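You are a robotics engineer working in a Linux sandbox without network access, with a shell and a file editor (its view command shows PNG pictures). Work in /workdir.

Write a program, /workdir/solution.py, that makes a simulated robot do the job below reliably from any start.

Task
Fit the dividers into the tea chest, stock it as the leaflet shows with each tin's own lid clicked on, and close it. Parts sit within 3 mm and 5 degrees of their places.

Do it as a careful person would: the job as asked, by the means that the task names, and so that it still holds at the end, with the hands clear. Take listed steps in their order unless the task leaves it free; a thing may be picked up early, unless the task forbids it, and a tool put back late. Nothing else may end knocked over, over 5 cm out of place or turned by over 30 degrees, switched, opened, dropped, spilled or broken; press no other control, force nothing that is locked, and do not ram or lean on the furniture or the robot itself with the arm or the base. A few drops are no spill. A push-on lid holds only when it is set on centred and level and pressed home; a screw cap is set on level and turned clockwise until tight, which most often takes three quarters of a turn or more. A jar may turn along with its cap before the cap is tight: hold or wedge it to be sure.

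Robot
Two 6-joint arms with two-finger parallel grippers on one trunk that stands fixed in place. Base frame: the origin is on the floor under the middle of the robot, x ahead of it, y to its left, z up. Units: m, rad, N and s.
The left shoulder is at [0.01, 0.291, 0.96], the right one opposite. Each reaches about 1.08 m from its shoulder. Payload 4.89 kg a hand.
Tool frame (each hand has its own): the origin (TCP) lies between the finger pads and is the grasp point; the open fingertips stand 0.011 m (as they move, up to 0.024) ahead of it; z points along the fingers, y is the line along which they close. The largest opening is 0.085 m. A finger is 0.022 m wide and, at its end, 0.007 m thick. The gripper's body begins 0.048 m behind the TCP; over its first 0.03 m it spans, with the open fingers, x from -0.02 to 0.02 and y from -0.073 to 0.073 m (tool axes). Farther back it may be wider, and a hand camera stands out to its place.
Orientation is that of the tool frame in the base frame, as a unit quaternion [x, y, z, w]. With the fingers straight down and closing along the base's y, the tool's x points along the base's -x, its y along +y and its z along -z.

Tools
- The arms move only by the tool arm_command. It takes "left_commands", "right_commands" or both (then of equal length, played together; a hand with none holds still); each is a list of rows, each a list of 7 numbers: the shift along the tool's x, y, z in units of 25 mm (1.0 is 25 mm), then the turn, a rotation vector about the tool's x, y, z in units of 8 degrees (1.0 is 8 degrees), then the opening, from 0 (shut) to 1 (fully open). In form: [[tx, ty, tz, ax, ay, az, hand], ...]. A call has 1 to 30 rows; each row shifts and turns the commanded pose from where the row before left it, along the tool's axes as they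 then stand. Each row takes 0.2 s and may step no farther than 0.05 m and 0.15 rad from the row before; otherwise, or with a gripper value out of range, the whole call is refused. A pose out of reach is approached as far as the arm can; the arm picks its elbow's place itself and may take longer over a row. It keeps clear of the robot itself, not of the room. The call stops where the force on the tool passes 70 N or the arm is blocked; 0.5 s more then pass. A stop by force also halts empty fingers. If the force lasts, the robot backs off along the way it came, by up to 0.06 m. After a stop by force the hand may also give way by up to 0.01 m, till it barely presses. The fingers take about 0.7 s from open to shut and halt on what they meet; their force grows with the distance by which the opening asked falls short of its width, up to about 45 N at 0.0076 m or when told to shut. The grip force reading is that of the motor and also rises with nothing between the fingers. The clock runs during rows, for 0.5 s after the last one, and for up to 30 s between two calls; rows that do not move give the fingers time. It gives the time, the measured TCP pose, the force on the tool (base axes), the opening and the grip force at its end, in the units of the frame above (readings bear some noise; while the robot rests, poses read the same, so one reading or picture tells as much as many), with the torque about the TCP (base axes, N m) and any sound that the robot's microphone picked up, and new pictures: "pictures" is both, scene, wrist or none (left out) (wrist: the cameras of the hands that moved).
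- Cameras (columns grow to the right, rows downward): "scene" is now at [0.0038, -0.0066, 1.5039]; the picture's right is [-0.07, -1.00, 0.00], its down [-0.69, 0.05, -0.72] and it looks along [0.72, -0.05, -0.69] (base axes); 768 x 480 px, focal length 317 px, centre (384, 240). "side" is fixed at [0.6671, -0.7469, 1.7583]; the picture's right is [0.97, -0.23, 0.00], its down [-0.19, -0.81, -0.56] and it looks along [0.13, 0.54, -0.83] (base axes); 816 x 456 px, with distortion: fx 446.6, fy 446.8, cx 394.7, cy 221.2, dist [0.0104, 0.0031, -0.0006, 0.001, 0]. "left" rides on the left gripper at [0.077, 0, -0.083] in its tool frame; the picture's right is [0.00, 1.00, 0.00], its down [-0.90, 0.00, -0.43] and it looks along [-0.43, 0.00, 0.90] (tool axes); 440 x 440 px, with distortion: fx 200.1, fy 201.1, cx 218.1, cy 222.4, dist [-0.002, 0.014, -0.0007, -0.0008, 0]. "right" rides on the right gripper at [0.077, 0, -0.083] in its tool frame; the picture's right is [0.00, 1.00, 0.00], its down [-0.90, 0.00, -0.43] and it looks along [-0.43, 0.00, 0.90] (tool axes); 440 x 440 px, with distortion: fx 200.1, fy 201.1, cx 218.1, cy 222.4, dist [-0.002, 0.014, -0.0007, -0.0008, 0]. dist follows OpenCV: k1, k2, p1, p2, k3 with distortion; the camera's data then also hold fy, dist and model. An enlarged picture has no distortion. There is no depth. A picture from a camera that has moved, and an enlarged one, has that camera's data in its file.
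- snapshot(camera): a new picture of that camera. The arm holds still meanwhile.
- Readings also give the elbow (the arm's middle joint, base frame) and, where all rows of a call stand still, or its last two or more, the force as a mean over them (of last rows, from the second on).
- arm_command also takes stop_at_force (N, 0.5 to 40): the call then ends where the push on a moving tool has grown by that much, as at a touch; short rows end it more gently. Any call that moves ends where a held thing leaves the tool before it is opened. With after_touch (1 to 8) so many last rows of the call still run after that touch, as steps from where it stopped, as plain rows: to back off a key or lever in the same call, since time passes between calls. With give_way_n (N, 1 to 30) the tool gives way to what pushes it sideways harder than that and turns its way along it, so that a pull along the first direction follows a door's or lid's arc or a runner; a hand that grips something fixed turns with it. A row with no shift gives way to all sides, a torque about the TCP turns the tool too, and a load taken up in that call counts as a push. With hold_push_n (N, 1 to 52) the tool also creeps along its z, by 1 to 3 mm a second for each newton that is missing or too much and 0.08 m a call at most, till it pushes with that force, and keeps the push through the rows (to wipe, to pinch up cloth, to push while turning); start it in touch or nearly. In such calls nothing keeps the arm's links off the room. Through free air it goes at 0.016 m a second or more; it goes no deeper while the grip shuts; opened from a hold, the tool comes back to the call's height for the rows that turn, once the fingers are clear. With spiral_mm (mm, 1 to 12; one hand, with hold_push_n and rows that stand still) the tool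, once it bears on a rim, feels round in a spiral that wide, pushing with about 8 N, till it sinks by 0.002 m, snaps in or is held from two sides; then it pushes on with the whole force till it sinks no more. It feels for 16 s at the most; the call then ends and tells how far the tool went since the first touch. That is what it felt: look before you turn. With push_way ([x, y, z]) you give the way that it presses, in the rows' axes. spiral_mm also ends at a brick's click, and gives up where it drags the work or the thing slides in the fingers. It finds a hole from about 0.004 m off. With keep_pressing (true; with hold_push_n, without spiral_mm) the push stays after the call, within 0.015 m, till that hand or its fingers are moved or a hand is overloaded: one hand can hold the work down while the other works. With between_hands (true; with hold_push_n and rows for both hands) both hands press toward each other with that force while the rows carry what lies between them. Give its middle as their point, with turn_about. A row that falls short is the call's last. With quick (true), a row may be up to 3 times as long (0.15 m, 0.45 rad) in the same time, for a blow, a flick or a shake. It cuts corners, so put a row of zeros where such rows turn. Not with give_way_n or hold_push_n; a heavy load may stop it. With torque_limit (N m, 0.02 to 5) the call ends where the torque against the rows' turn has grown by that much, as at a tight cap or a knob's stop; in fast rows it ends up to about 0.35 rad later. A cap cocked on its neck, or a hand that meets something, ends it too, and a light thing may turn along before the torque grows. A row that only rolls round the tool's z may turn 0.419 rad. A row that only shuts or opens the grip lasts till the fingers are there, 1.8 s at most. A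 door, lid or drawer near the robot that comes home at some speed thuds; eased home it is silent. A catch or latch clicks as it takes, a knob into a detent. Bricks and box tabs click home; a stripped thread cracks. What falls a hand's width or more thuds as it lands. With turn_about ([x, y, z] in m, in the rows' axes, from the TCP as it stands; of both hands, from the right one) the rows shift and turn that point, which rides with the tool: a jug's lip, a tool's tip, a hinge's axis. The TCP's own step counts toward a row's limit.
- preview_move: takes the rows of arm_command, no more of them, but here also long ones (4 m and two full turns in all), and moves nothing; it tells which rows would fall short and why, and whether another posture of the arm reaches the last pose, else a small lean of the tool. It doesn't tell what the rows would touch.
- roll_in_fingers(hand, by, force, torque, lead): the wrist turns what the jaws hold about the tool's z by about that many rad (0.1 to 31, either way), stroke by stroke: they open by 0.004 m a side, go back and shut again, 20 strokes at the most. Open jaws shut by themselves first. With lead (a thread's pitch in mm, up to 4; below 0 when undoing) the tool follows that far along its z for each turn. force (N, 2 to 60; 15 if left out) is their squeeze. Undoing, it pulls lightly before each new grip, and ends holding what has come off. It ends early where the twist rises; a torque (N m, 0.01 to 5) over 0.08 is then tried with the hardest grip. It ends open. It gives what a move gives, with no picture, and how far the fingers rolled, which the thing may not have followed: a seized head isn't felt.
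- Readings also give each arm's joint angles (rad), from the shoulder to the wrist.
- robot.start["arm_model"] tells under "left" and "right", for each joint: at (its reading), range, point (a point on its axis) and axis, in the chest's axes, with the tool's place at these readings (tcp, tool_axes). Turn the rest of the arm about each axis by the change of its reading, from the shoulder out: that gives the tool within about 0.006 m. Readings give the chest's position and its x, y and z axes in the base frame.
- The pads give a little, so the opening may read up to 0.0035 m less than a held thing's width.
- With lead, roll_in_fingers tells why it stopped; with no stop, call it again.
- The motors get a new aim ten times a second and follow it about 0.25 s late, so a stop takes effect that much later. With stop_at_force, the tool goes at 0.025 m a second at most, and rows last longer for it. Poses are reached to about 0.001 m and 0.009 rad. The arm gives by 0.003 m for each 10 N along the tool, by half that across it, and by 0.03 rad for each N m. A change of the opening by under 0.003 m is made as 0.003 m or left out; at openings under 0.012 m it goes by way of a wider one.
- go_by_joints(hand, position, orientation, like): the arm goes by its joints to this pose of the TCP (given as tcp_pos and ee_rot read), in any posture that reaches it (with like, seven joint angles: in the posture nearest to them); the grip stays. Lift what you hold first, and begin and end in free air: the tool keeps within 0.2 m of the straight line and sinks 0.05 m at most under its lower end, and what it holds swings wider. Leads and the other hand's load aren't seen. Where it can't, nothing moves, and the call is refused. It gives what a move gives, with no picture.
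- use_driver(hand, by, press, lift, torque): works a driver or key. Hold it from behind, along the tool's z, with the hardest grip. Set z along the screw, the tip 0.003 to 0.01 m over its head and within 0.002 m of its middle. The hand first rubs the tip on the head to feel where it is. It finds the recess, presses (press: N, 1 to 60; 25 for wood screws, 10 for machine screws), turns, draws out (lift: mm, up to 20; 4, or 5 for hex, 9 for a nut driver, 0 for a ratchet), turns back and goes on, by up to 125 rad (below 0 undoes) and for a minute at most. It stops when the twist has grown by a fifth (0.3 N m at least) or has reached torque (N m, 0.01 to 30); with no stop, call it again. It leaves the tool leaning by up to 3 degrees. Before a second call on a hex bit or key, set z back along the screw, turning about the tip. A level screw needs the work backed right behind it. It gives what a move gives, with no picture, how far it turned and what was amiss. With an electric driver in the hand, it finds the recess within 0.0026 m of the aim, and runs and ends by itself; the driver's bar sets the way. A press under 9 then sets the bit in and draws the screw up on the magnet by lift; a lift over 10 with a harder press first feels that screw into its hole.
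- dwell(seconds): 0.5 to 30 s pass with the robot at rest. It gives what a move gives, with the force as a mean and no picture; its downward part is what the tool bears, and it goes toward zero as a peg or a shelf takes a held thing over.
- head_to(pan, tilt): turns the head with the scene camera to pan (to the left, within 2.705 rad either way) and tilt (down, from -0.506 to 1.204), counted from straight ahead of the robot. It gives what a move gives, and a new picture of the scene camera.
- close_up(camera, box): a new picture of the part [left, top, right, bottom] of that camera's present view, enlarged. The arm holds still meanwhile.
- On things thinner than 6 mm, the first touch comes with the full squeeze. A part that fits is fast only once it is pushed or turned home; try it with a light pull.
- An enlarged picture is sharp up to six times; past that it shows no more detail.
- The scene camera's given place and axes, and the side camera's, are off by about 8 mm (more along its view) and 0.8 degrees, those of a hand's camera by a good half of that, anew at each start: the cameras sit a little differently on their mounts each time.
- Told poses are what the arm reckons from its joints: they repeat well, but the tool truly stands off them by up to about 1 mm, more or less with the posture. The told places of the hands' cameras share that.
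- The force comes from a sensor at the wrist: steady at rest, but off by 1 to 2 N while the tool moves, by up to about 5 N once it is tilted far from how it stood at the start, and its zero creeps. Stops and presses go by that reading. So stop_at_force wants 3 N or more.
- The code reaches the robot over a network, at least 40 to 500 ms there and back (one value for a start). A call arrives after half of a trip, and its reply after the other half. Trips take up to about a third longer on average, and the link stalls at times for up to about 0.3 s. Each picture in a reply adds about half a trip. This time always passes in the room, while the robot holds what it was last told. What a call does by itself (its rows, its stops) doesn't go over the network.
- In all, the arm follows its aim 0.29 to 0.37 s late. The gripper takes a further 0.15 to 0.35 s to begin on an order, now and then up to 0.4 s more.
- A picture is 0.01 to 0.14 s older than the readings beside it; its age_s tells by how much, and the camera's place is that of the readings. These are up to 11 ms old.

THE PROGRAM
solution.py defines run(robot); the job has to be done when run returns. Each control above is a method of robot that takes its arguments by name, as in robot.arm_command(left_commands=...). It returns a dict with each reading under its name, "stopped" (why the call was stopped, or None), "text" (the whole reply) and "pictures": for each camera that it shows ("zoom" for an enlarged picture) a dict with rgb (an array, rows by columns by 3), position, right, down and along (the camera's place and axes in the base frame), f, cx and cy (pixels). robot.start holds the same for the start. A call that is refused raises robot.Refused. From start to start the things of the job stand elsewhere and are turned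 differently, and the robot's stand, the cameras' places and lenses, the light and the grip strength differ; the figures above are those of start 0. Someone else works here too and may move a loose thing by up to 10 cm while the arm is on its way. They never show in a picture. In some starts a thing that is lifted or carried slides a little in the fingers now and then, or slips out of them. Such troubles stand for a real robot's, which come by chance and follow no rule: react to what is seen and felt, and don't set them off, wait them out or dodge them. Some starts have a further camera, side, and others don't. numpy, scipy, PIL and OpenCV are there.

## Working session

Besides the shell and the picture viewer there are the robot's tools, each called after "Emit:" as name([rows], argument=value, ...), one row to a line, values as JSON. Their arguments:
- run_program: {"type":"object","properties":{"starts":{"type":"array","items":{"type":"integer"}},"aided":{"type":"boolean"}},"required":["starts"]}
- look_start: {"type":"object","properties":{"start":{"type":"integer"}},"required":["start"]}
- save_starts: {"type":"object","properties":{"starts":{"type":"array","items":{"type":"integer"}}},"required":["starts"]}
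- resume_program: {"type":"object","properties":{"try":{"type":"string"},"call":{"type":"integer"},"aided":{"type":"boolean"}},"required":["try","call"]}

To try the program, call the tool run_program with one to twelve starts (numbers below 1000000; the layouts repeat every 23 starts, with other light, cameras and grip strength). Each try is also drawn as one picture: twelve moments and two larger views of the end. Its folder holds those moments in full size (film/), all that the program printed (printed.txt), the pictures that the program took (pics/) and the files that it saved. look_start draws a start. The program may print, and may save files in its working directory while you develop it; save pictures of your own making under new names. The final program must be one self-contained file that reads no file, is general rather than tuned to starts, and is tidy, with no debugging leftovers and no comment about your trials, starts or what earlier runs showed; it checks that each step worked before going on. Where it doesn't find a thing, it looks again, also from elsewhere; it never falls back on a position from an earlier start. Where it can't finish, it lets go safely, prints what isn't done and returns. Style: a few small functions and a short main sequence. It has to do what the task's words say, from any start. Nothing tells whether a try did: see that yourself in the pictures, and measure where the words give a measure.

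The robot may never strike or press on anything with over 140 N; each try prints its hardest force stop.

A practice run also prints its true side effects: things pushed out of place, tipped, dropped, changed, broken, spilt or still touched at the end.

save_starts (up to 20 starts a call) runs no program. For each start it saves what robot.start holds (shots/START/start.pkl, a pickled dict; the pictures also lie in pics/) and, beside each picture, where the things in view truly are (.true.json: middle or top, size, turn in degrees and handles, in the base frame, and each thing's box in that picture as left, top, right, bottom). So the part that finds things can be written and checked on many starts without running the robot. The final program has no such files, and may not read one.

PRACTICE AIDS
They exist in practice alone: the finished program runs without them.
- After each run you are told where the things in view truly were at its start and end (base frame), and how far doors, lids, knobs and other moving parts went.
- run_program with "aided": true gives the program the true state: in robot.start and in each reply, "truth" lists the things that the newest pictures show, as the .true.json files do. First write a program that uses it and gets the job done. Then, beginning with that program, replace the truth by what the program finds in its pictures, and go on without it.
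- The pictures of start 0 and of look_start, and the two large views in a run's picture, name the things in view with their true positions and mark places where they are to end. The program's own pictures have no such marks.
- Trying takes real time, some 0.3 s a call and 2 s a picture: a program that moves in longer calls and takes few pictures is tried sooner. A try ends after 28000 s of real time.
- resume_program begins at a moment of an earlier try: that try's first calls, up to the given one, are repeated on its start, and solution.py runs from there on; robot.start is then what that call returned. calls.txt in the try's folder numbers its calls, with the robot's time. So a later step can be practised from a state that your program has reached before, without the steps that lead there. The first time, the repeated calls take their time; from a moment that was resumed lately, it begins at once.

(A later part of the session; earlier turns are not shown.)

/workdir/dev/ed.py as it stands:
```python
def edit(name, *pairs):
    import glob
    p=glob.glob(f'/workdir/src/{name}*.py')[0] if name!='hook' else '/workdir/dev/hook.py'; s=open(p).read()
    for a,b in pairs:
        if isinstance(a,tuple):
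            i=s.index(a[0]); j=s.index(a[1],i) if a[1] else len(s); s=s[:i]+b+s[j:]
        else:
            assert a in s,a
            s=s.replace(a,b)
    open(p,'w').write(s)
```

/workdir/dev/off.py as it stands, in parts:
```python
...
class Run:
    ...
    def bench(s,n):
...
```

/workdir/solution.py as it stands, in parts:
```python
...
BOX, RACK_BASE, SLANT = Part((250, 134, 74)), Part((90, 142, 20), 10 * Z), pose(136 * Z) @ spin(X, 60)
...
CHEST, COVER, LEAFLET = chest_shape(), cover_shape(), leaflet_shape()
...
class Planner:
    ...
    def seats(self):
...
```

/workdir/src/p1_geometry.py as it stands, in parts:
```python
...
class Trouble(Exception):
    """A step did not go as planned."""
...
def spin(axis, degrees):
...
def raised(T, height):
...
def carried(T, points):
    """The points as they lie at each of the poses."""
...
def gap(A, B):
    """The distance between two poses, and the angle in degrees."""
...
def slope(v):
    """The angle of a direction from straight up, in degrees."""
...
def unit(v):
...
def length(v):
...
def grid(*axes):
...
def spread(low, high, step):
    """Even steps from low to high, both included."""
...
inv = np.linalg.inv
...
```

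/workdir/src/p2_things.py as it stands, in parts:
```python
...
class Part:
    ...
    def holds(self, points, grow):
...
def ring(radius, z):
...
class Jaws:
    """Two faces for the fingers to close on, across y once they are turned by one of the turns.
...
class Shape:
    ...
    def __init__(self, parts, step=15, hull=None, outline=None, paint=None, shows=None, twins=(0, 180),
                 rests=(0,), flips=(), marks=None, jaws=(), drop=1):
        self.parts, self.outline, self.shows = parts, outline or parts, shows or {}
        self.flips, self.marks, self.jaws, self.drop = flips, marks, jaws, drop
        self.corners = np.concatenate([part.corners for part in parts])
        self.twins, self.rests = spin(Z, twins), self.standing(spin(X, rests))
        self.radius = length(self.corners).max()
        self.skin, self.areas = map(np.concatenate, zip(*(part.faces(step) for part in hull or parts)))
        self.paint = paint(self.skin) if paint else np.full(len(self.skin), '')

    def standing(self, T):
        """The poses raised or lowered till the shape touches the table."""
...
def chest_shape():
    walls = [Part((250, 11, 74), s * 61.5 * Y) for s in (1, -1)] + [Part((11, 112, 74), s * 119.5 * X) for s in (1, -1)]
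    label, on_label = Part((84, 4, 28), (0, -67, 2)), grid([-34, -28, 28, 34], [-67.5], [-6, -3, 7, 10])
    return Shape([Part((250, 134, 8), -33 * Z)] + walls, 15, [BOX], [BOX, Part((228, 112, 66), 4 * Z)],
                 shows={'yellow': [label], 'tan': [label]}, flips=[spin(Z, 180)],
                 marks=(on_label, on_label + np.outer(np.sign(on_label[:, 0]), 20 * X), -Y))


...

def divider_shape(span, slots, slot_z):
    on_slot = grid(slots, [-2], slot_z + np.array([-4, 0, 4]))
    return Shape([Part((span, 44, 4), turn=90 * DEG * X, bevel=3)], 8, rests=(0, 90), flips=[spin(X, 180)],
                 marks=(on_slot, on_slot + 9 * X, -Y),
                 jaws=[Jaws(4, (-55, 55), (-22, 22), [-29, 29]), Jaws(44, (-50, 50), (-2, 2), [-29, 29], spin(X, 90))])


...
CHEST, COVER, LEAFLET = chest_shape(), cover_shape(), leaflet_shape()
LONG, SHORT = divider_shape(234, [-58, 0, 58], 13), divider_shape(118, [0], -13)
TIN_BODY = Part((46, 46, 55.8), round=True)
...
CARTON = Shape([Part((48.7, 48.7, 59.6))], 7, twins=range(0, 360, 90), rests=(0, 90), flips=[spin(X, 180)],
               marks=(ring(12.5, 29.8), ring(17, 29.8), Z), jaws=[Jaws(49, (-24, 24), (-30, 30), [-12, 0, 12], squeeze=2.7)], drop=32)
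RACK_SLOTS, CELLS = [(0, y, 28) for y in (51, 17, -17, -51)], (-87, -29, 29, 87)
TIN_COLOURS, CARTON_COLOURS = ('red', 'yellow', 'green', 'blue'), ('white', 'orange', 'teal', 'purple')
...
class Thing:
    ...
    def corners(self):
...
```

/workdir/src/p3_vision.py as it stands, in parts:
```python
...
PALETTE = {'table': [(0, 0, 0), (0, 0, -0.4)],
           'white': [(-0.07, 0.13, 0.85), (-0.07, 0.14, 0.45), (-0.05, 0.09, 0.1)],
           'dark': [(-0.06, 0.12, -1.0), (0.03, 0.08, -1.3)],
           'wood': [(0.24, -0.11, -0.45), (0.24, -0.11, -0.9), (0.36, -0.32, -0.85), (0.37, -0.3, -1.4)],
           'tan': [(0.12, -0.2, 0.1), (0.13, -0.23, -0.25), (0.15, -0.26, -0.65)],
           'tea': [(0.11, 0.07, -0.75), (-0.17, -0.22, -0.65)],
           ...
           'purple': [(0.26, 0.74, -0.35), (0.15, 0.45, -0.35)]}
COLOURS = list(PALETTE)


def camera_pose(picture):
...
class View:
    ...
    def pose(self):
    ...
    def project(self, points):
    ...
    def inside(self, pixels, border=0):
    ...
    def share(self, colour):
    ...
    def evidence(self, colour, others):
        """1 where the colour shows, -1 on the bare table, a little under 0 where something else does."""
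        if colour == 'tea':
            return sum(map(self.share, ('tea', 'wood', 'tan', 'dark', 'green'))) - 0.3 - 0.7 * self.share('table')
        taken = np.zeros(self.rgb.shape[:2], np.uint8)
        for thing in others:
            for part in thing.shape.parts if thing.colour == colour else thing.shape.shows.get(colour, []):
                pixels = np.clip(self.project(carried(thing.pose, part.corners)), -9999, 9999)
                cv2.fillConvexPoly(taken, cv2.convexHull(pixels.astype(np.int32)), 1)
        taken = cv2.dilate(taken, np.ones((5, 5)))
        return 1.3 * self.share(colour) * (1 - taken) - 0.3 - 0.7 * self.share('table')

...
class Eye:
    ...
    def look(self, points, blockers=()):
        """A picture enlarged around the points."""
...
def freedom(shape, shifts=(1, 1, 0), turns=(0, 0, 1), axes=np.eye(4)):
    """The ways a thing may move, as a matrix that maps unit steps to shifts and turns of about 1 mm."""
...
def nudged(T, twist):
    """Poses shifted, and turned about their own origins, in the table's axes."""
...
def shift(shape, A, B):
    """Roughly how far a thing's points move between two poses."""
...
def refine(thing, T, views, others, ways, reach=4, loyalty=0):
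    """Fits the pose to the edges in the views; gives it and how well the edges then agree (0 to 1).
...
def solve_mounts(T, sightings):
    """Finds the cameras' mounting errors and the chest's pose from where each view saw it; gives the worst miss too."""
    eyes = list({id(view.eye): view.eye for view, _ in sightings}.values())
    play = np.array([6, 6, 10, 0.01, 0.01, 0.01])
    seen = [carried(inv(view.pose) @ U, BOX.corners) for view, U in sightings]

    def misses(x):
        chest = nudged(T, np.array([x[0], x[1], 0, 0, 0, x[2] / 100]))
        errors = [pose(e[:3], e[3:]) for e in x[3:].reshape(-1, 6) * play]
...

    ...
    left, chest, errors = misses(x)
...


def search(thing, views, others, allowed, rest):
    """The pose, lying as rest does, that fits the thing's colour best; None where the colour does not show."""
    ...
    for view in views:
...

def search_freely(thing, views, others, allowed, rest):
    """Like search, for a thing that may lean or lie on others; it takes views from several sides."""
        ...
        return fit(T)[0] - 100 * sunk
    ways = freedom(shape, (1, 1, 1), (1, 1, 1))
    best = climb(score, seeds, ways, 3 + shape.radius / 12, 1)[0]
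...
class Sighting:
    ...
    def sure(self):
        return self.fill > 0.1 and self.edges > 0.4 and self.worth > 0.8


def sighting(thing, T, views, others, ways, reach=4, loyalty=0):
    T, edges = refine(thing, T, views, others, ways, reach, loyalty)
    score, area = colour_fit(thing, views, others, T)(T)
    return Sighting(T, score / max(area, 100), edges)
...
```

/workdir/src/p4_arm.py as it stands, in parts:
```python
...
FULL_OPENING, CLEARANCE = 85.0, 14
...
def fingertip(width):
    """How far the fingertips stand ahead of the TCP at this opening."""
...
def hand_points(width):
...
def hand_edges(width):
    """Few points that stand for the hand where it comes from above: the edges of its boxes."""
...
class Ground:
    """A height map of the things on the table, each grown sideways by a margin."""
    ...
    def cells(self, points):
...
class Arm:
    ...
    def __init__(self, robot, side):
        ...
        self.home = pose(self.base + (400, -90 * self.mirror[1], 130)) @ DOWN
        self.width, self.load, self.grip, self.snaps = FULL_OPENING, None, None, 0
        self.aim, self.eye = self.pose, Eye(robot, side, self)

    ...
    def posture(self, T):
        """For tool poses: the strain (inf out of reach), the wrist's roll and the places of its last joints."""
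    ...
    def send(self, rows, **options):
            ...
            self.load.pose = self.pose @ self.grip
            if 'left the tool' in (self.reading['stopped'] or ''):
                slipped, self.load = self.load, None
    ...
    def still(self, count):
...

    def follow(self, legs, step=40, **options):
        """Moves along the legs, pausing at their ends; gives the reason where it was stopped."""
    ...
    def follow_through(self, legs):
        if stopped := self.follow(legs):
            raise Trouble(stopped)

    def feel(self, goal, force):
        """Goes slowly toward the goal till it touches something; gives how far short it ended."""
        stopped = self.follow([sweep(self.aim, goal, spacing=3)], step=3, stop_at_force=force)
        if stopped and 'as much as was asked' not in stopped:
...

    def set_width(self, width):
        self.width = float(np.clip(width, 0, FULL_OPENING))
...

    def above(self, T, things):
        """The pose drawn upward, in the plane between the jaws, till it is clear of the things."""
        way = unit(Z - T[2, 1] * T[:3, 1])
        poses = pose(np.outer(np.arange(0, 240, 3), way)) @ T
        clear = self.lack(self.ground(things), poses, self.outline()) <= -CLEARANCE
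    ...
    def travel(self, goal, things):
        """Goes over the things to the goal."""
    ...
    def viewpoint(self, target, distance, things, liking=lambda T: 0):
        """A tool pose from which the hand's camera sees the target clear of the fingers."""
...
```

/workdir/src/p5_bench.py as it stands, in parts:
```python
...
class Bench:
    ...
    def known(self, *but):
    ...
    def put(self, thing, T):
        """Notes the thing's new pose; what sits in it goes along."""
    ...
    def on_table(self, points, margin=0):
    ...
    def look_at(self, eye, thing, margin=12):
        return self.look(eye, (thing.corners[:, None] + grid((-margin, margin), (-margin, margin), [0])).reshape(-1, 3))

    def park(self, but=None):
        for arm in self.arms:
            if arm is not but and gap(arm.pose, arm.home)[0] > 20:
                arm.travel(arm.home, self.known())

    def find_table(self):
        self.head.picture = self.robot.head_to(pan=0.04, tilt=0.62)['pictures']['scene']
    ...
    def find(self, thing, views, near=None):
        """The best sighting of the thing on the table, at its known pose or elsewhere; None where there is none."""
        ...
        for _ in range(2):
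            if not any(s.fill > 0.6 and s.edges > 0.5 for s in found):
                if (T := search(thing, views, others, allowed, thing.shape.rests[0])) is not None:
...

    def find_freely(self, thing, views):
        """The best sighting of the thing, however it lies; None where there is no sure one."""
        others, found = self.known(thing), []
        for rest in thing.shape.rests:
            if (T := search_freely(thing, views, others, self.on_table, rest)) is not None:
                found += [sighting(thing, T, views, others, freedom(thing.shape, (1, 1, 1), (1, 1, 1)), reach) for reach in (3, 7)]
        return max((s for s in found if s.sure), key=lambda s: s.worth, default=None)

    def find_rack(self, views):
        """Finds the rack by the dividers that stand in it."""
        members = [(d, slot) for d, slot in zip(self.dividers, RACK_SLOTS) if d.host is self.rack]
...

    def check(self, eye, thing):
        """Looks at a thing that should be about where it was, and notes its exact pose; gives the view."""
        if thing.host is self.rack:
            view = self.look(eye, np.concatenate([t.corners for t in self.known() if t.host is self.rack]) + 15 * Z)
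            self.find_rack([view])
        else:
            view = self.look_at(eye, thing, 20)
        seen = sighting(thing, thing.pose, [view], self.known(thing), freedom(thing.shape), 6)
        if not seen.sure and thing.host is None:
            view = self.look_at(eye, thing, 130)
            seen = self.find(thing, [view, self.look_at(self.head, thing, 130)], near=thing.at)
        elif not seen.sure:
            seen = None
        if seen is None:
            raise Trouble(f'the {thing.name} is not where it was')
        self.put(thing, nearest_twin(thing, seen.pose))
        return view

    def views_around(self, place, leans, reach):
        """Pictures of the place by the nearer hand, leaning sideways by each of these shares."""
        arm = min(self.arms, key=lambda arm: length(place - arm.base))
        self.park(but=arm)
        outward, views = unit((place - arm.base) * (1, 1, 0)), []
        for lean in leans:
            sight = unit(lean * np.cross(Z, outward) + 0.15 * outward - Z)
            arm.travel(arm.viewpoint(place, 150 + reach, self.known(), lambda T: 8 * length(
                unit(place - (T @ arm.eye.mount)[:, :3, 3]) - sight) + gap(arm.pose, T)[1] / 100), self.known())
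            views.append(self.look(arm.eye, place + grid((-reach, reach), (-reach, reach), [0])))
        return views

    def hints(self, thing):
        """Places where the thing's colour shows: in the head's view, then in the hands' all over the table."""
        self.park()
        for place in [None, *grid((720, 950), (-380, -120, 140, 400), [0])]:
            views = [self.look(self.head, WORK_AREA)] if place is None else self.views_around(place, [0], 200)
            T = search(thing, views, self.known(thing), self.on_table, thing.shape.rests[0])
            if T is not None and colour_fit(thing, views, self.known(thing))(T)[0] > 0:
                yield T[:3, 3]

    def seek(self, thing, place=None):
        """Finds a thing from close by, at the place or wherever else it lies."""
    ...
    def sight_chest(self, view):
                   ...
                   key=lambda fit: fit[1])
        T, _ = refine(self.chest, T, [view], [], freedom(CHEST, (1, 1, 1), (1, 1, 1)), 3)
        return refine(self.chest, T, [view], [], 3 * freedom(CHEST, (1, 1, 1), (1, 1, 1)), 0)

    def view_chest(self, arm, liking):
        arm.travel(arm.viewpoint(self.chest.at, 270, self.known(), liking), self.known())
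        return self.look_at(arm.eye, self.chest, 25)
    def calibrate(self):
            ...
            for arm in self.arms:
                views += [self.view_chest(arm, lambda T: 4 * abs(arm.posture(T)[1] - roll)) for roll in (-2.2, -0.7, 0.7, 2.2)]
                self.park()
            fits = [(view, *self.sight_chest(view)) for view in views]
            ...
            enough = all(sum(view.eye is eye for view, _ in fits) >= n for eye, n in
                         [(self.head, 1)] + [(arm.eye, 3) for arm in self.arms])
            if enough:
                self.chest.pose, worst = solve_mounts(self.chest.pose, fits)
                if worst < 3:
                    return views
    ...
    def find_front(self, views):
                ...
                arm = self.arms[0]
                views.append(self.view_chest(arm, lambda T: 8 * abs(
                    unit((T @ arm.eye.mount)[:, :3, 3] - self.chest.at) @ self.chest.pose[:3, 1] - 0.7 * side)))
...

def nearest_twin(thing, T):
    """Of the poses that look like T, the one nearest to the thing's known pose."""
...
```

```bash
cd /workdir && cp -r src /tmp/src_v1 && mkdir -p old && cp -r src old/src_016 && cat > /tmp/e1.py <<'E'
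exec(open('/workdir/dev/ed.py').read())
edit('p2',
("""        self.twins, self.rests = spin(Z, twins), self.standing(spin(X, rests))
""","""        self.top = parts[0].corners[parts[0].corners[:, 2] > parts[0].corners[:, 2].max() - 0.1]
        self.twins, self.rests = spin(Z, twins), self.standing(spin(X, rests))
"""),
("""4 * Z)],
                 shows={'yellow': [label], 'tan': [label]}, flips=[spin(Z, 180)],""","""4 * Z)],
                 lambda p: np.where((abs(p[:, :2]) < (114, 56)).all(1), 'stock', ''),
                 {'yellow': [label], 'tan': [label]}, flips=[spin(Z, 180)],"""),
("def divider_shape(span, slots, slot_z):","def divider_shape(span, slots, slot_z, places):"),
("(-22, 22), [-29, 29]), Jaws(44","(-22, 22), places), Jaws(44"),
("divider_shape(234, [-58, 0, 58], 13), divider_shape(118, [0], -13)","divider_shape(234, [-58, 0, 58], 13, [-29, 0, 29]), divider_shape(118, [0], -13, [-29, 29])"),
("""marks=(ring(12.5, 29.8), ring(17, 29.8), Z), jaws=[Jaws(49, (-24, 24), (-30, 30), [-12, 0, 12], squeeze=2.7)], drop=32)""",
"""marks=(ring(12.5, 29.8), ring(17, 29.8), Z),
               jaws=[Jaws(49, (-24, 24), (-30, 30), range(-12, 13, 4), squeeze=2.7)], drop=32)"""),
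)
edit('p3',
("""        taken = np.zeros(self.rgb.shape[:2], np.uint8)
""","""        if colour == 'stock':
            return 0.3 + 0.7 * self.share('wood') - 1.3 * self.share('table')
        taken = np.zeros(self.rgb.shape[:2], np.uint8)
"""),
(("    seen = [carried(inv(view.pose) @ U, BOX.corners)","def search(thing"),
'''    points = grid(spread(-125, 125, 50), spread(-67, 67, 50), (-37, 37))
    seen = np.array([carried(inv(view.pose) @ U, points) for view, U in sightings])
    weights = np.array([view.inside(view.project(carried(U, points))) for view, U in sightings])[..., None]

    def misses(x):
        chest = nudged(T, np.array([x[0], x[1], 0, 0, 0, x[2] / 100]))
        errors = [pose(e[:3], e[3:]) for e in x[3:].reshape(-1, 6) * play]
        q = np.array([carried(inv(view.told @ errors[eyes.index(view.eye)]) @ chest, points) for view, _ in sightings])
        return weights * (q * seen[..., 2:] / q[..., 2:] - seen), chest, errors

    x = least_squares(lambda x: np.r_[misses(x)[0].ravel(), 0.7 * x[3:]], np.zeros(3 + 6 * len(eyes))).x
    left, chest, errors = misses(x)
    for eye, error in zip(eyes, errors):
        eye.error = error
    return chest, length(left).mean(1).max()


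'''),
("""        return self.fill > 0.1 and self.edges > 0.4 and self.worth > 0.8
""","""        return self.fill > 0.1 and self.edges > 0.4 and self.worth > 0.8

    @property
    def clear(self):
        return self.fill > 0.35 and self.edges > 0.7
"""),
)
edit('p4',
("""        self.width, self.load, self.grip, self.snaps = FULL_OPENING, None, None, 0
""","""        self.width, self.snaps = FULL_OPENING, 0
        self.load = self.jaws = self.grip = None
"""),
("""            if 'left the tool' in (self.reading['stopped'] or ''):""",
"""            if 'left the tool' in (self.reading['stopped'] or '') or self.opening < max(self.jaws.width - 6, 2):"""),
("""        if stopped := self.follow(legs):
""","""        if stopped := self.follow(legs, 25 if self.load else 40):
"""),
("def follow(self, legs, step=40, **options)","def follow(self, legs, step, **options)"),
("spacing=3)], step=3, stop_at_force","spacing=3)], 3, stop_at_force"),
("""    def set_width(self, width):""",'''    def bear_down(self, force, drag=(0, 0, 0)):
        """Pushes straight down with the force, then slides by drag under it."""
        step = [*(self.aim[:3, :3].T @ drag / 25 / 5), 0, 0, 0, self.width / FULL_OPENING]
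        rows = self.still(8) + ([np.array(step).tolist()] * 5 + self.still(1) if np.any(drag) else [])
        self.send(rows, hold_push_n=force, push_way=(-self.aim[2, :3]).tolist())

    def set_width(self, width):'''),
("""    def above(self, T, things):""","""    def above(self, T, things, least=0):"""),
("np.arange(0, 240, 3), way","np.arange(least, 240, 3), way"),
)
edit('p5',
("if arm is not but and gap(","if arm is not but and not arm.load and gap("),
("    def find_table(self):",'''    def nearer(self, place):
        return min(self.arms, key=lambda arm: length((place - arm.base)[:2]))

    def find_table(self):'''),
("if not any(s.fill > 0.6 and s.edges > 0.5 for s in found):","if not any(s.clear for s in found):"),
(("    def find_freely(","    def find_rack("),'''    def find_freely(self, thing, views):
        """The best sighting of the thing, however it lies, also in a cell of the chest; None where there is no sure one."""
        others = self.known(thing)
        starts = [search_freely(thing, views, others, self.on_table, rest) for rest in thing.shape.rests]
        starts += [self.chest.pose @ t.seat for t in self.things if t.shape is thing.shape and t.seat is not None]
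        found = [sighting(thing, T, views, others, freedom(thing.shape, *ANY_WAY), reach)
                 for T in starts if T is not None for reach in (3, 7)]
        return max((s for s in found if s.sure), key=lambda s: s.worth, default=None)

'''),
(("    def check(self, eye","    def hints("),'''    def check(self, eye, thing):
        """Looks at a thing that should be about where it was, and notes its exact pose; gives the view."""
        if thing.host is self.rack:
            view = self.look(eye, np.concatenate([t.corners for t in self.known() if t.host is self.rack]) + 15 * Z)
            self.find_rack([view])
        else:
            view = self.look_at(eye, thing, 20)
        seen = sighting(thing, thing.pose, [view], self.known(thing), freedom(thing.shape), 6)
        if thing.host is None and not seen.clear:
            found = self.find(thing, [self.look_at(e, thing, 130) for e in (eye, self.head)], near=thing.at)
            if found and (not seen.sure or shift(thing.shape, seen.pose, nearest_twin(thing, found.pose)) > 8):
                seen = found
        if not seen.sure:
            raise Trouble(f'the {thing.name} is not where it was')
        self.put(thing, nearest_twin(thing, seen.pose))
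        return view

    def tour(self, place, leans, distance):
        """Brings the nearer hand's camera over the place, leaning sideways by each of these shares; yields it there."""
        arm = self.nearer(place)
        self.park(but=arm)
        outward = unit((place - arm.base) * (1, 1, 0))
        for lean in leans:
            sight = unit(lean * np.cross(Z, outward) + 0.15 * outward - Z)
            arm.travel(arm.viewpoint(place, distance, self.known(), lambda T: 12 * length(
                unit(place - (T @ arm.eye.mount)[:, :3, 3]) - sight) + gap(arm.pose, T)[1] / 100), self.known())
            yield arm.eye

    def views_around(self, place, leans, reach):
        points = place + grid((-reach, reach), (-reach, reach), [0])
        return [self.look(eye, points) for eye in self.tour(place, leans, 150 + reach)]

    def inspect(self, things):
        """Looks from two sides at things in the chest and notes how they lie; gives those that are clearly seen."""
        wide, close, found = [], [], []
        for eye in self.tour((self.chest.at + np.mean([t.at for t in things], 0)) / 2, (-0.35, 0.35), 230):
            wide.append(self.check(eye, self.chest))
            close.append(self.look(eye, np.concatenate([around(t, 10) for t in things])))
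        chest, _ = refine(self.chest, self.chest.pose, wide, self.known(self.chest), freedom(CHEST, *ANY_WAY), 2)
        for thing in things:
            seen = sighting(thing, thing.pose, close, self.known(thing), freedom(thing.shape, *ANY_WAY), 5)
            if seen.sure:
                thing.pose = self.chest.pose @ inv(chest) @ seen.pose
                found.append(thing)
        return found

'''),
("""        return self.look(eye, (thing.corners[:, None] + grid((-margin, margin), (-margin, margin), [0])).reshape(-1, 3))""",
"""        return self.look(eye, around(thing, margin))"""),
("def nearest_twin(thing, T):",'''def around(thing, margin):
    return (thing.corners[:, None] + grid((-margin, margin), (-margin, margin), [0])).reshape(-1, 3)


def nearest_twin(thing, T):'''),
("freedom(CHEST, (1, 1, 1), (1, 1, 1))","freedom(CHEST, *ANY_WAY)"),
("""    def view_chest(self, arm, liking):
        arm.travel(arm.viewpoint(self.chest.at, 270,""","""    def view_chest(self, arm, distance, liking):
        arm.travel(arm.viewpoint(self.chest.at, distance,"""),
("""                views += [self.view_chest(arm, lambda T: 4 * abs(arm.posture(T)[1] - roll)) for roll in (-2.2, -0.7, 0.7, 2.2)]
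""","""                views += [self.view_chest(arm, distance, lambda T: 4 * abs(arm.posture(T)[1] - roll))
                          for roll, distance in zip(np.linspace(-2.2, 2.2, 6), (290, 170) * 3)]
"""),
("[(arm.eye, 3) for","[(arm.eye, 4) for"),
("if worst < 3:","if worst < 2:"),
("self.view_chest(arm, lambda T: 8","self.view_chest(arm, 270, lambda T: 8"),
)
edit('p3',("ways = freedom(shape, (1, 1, 1), (1, 1, 1))","ways = freedom(shape, *ANY_WAY)"),
("COLOURS = list(PALETTE)\n","COLOURS = list(PALETTE)\nANY_WAY = (1, 1, 1), (1, 1, 1)\n"))
E
python3 /tmp/e1.py
cat > src/p6_plan.py <<'E'
# ---------------------------------------------------------------- planning

@lru_cache
def grasps(shape, jaws):
    """The tool poses, in the thing's frame, that hold it by these faces; and a cost that is low for a sure hold."""
    tip = fingertip(jaws.width) * Z
    tips = grid(jaws.places, [0], spread(jaws.zs[0] - 3, jaws.zs[1] + 3, np.clip(np.ptp(jaws.zs) / 14, 0.7, 2.5)))
    tools = (pose(tips)[:, None] @ spin(Y, range(0, 360, 10)) @ pose(-tip)).reshape(-1, 4, 4)
    face = grid(spread(*jaws.xs, 3), [0], spread(*jaws.zs, 1))
    on_pad = carried(inv(tools), face) - tip
    touching = (abs(on_pad[..., 0]) < 8.5) & (on_pad[..., 2] < 0)
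    low, high = (np.where(touching[..., None], on_pad, none) for none in (99, -99))
    low, high = low.min(1), high.max(1)
    hold = np.minimum(length((high - low)[:, ::2]), -low[:, 2])
    good = (hold > min(6, 0.5 * np.ptp(jaws.zs))) & (low[:, 2] > -27)
    lever = abs(touching[good] @ face[:, 0]) / touching[good].sum(1)
    tools = (jaws.turns.reshape(-1, 1, 4, 4) @ tools[good]).reshape(-1, 4, 4)
    costs = 25 / np.minimum(hold[good], 20) + abs(low + high)[good, 0] / 28 + np.minimum(lever / 3, 3)
    hand = hand_points(jaws.width + 4)
    hand = hand[length(hand) < 80]
    clear = [not any(part.holds(carried(T, hand), 1.5).any() for part in shape.parts) for T in tools]
    return tools[clear], np.resize(costs, len(tools))[clear]


def release_width(jaws):
    return max(jaws.width + 2.5, 14)


def reach_cost(arm, T, bottom):
    """The cost of bringing the tool to these poses, and of lifting from there what reaches down to bottom."""
    tilt, above = slope(-T[..., :3, 2]), raised(T, np.maximum(105 - bottom, 30))
    return np.where(tilt < 62, (tilt / 25) ** 2, np.inf) + arm.posture(T)[0] + arm.posture(above)[0]


def lacks(arm, T, cost, ground, widths):
    """How far the poses that are within reach have to rise to be clear, at each of the openings."""
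    lack, able = np.full(cost.shape, np.inf), np.isfinite(cost)
    if able.any():
        points = np.concatenate([hand_edges(width) for width in widths])
        lack[able] = np.concatenate([arm.lack(ground, some, points) for some in np.array_split(T[able], 1 + able.sum() // 500)])
    return lack + 1.2


@dataclass
class Plan:
    """How an arm takes a thing; grasp is the tool's pose in the thing's frame, final that it goes straight to its seat."""
    cost: float
    arm: Arm = None
    jaws: Jaws = None
    grasp: np.ndarray = None
    tool: np.ndarray = None
    opening: float = 0
    final: bool = False


class Planner:
    """Plans the handling of one thing among the others as they lie."""

    def __init__(self, bench, thing):
        self.bench, self.thing, self.shape = bench, thing, thing.shape
        self.tight, self.wide = (Ground(bench.known(thing), margin) for margin in (0.7, 4))
        self.seats = bench.chest.pose @ thing.seat @ self.shape.twins
        self.finisher = bench.nearer(self.seats[0, :3, 3])

    def takings(self, arm, jaws):
        """For each grasp: the cost, the tool's pose and the opening of the best way to take the thing by it."""
        tools, own = grasps(self.shape, jaws)
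        T = self.thing.pose @ self.shape.twins @ tools[:, None]
        cost = own[:, None] + reach_cost(arm, T, self.thing.corners[:, 2].min()) + gap(arm.pose, T)[1] / 300
        openings = np.zeros(cost.shape)
        for play, ground, extra in ((16, self.wide, 0), (10, self.tight, 1.5), (4, self.tight, 2)):
            open_still = np.where(openings == 0, cost, np.inf)
            cost[openings == 0] += extra
            openings[lacks(arm, T, open_still, ground, (jaws.width, jaws.width + play)) <= 0] = jaws.width + play
        cost[openings == 0] = np.inf
        best = np.arange(len(T)), cost.argmin(1)
        return cost[best], T[best], openings[best]

    def placings(self, arm, jaws, tools, goals):
        """For each grasp: the cost of the best way to bring the thing to a goal, that goal, and the drop to it."""
        T, final = goals @ tools[:, None], goals is self.seats
        cost = reach_cost(arm, T, carried(goals[0], self.shape.corners)[:, 2].min()) + gap(arm.pose, T)[1] / 600
        drop = np.maximum(lacks(arm, T, cost, self.tight if final else self.wide, [release_width(jaws) - 1.5]), 0)
        cost += np.where(drop <= (self.shape.drop if final else 1), 8 * (drop / self.shape.drop) ** 2 + drop / 20, np.inf)
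        best = np.arange(len(T)), cost.argmin(1)
        return cost[best], goals[best[1]], drop[best]

    def free_spot(self, arms):
        """The cost and the pose of a free spot on the table that all these arms reach."""
        spots = grid(np.arange(600, 1000, 10), np.arange(-450, 500, 10), [0])
        room = cv2.distanceTransform(np.uint8(self.wide.heights == 0), cv2.DIST_L2, 3) * self.wide.cell
        room = room[tuple(self.wide.cells(spots))] - self.shape.radius
        cost = np.maximum(40 - room, 0) / 12 + length(spots - self.thing.at) / 300
        cost += sum(np.maximum(length((spots - arm.base)[:, :2]) - 800, 0) / 30 for arm in arms)
        cost[(room < 8) | ~self.bench.on_table(spots, min(self.shape.radius + 70, 150))] += 100
        return cost.min(), pose(spots[cost.argmin()])

    def ways_on(self, arm, jaws):
        """Where the arm may bring the thing, best first, as costs and poses.

        That is its seat; the table, upright, on its side or as it is; or, for a divider held flat, the other hand.
        """
        if jaws is not self.shape.jaws[0]:
            cost, spot = self.free_spot(self.bench.arms)
            yield cost + 10, raised(spot, 170) @ spin(X, -45 * arm.mirror[1]) @ self.shape.twins
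            rests = []
        else:
            yield 0, self.seats
            rests = list(zip(self.shape.rests, (4, 20)))
        cost, spot = self.free_spot({arm, self.finisher})
        twins = self.shape.twins[::max(1, len(self.shape.twins) // 4)]
        for rest, extra in rests + [(self.shape.standing(pose(-self.thing.at) @ self.thing.pose), 60)]:
            yield cost + extra, (spot @ spin(Z, range(0, 360, 15))[:, None] @ rest @ twins).reshape(-1, 4, 4)

    def best(self):
        """The cheapest plan: straight to the seat, or else to a stop from where it is easier to get there."""
        best, jaws = Plan(np.inf), self.shape.jaws[0]
        tools, own = grasps(self.shape, jaws)
        last = (own + (slope(-tools[:, :3, 2]) / 25) ** 2 + self.placings(self.finisher, jaws, tools, self.seats)[0]).min()
        for arm in sorted((arm for arm in self.bench.arms if not arm.load), key=lambda arm: length(arm.base - self.thing.at)):
            for jaws in self.shape.jaws:
                costs, tools, openings = self.takings(arm, jaws)
                for extra, goals in self.ways_on(arm, jaws):
                    totals = costs + extra + (0 if goals is self.seats else last)
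                    for some in np.array_split(np.argsort(totals), 1 + len(totals) // 100):
                        if totals[some[0]] >= best.cost:
                            break
                        totals[some] += self.placings(arm, jaws, grasps(self.shape, jaws)[0][some], goals)[0]
                        i = some[totals[some].argmin()]
                        if totals[i] < best.cost:
                            best = Plan(totals[i], arm, jaws, grasps(self.shape, jaws)[0][i], tools[i], openings[i], goals is self.seats)
        if best.arm is None:
            raise Trouble(f'no way to take the {self.thing.name}')
        return best

    def onward(self, arm, final):
        """For the held thing: the tool's pose in which to let it go, how far it then drops, and whether into its seat."""
        grasp = inv(arm.grip)
        for _, goals in self.ways_on(arm, arm.jaws):
            if final or goals is not self.seats:
                cost, goal, drop = self.placings(arm, arm.jaws, grasp[None], goals)
                if np.isfinite(cost[0]):
                    return raised(goal[0] @ grasp, drop[0]), drop[0], goals is self.seats
        raise Trouble(f'no way to set the {self.thing.name} down')


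E
```

```text
(no output)
```

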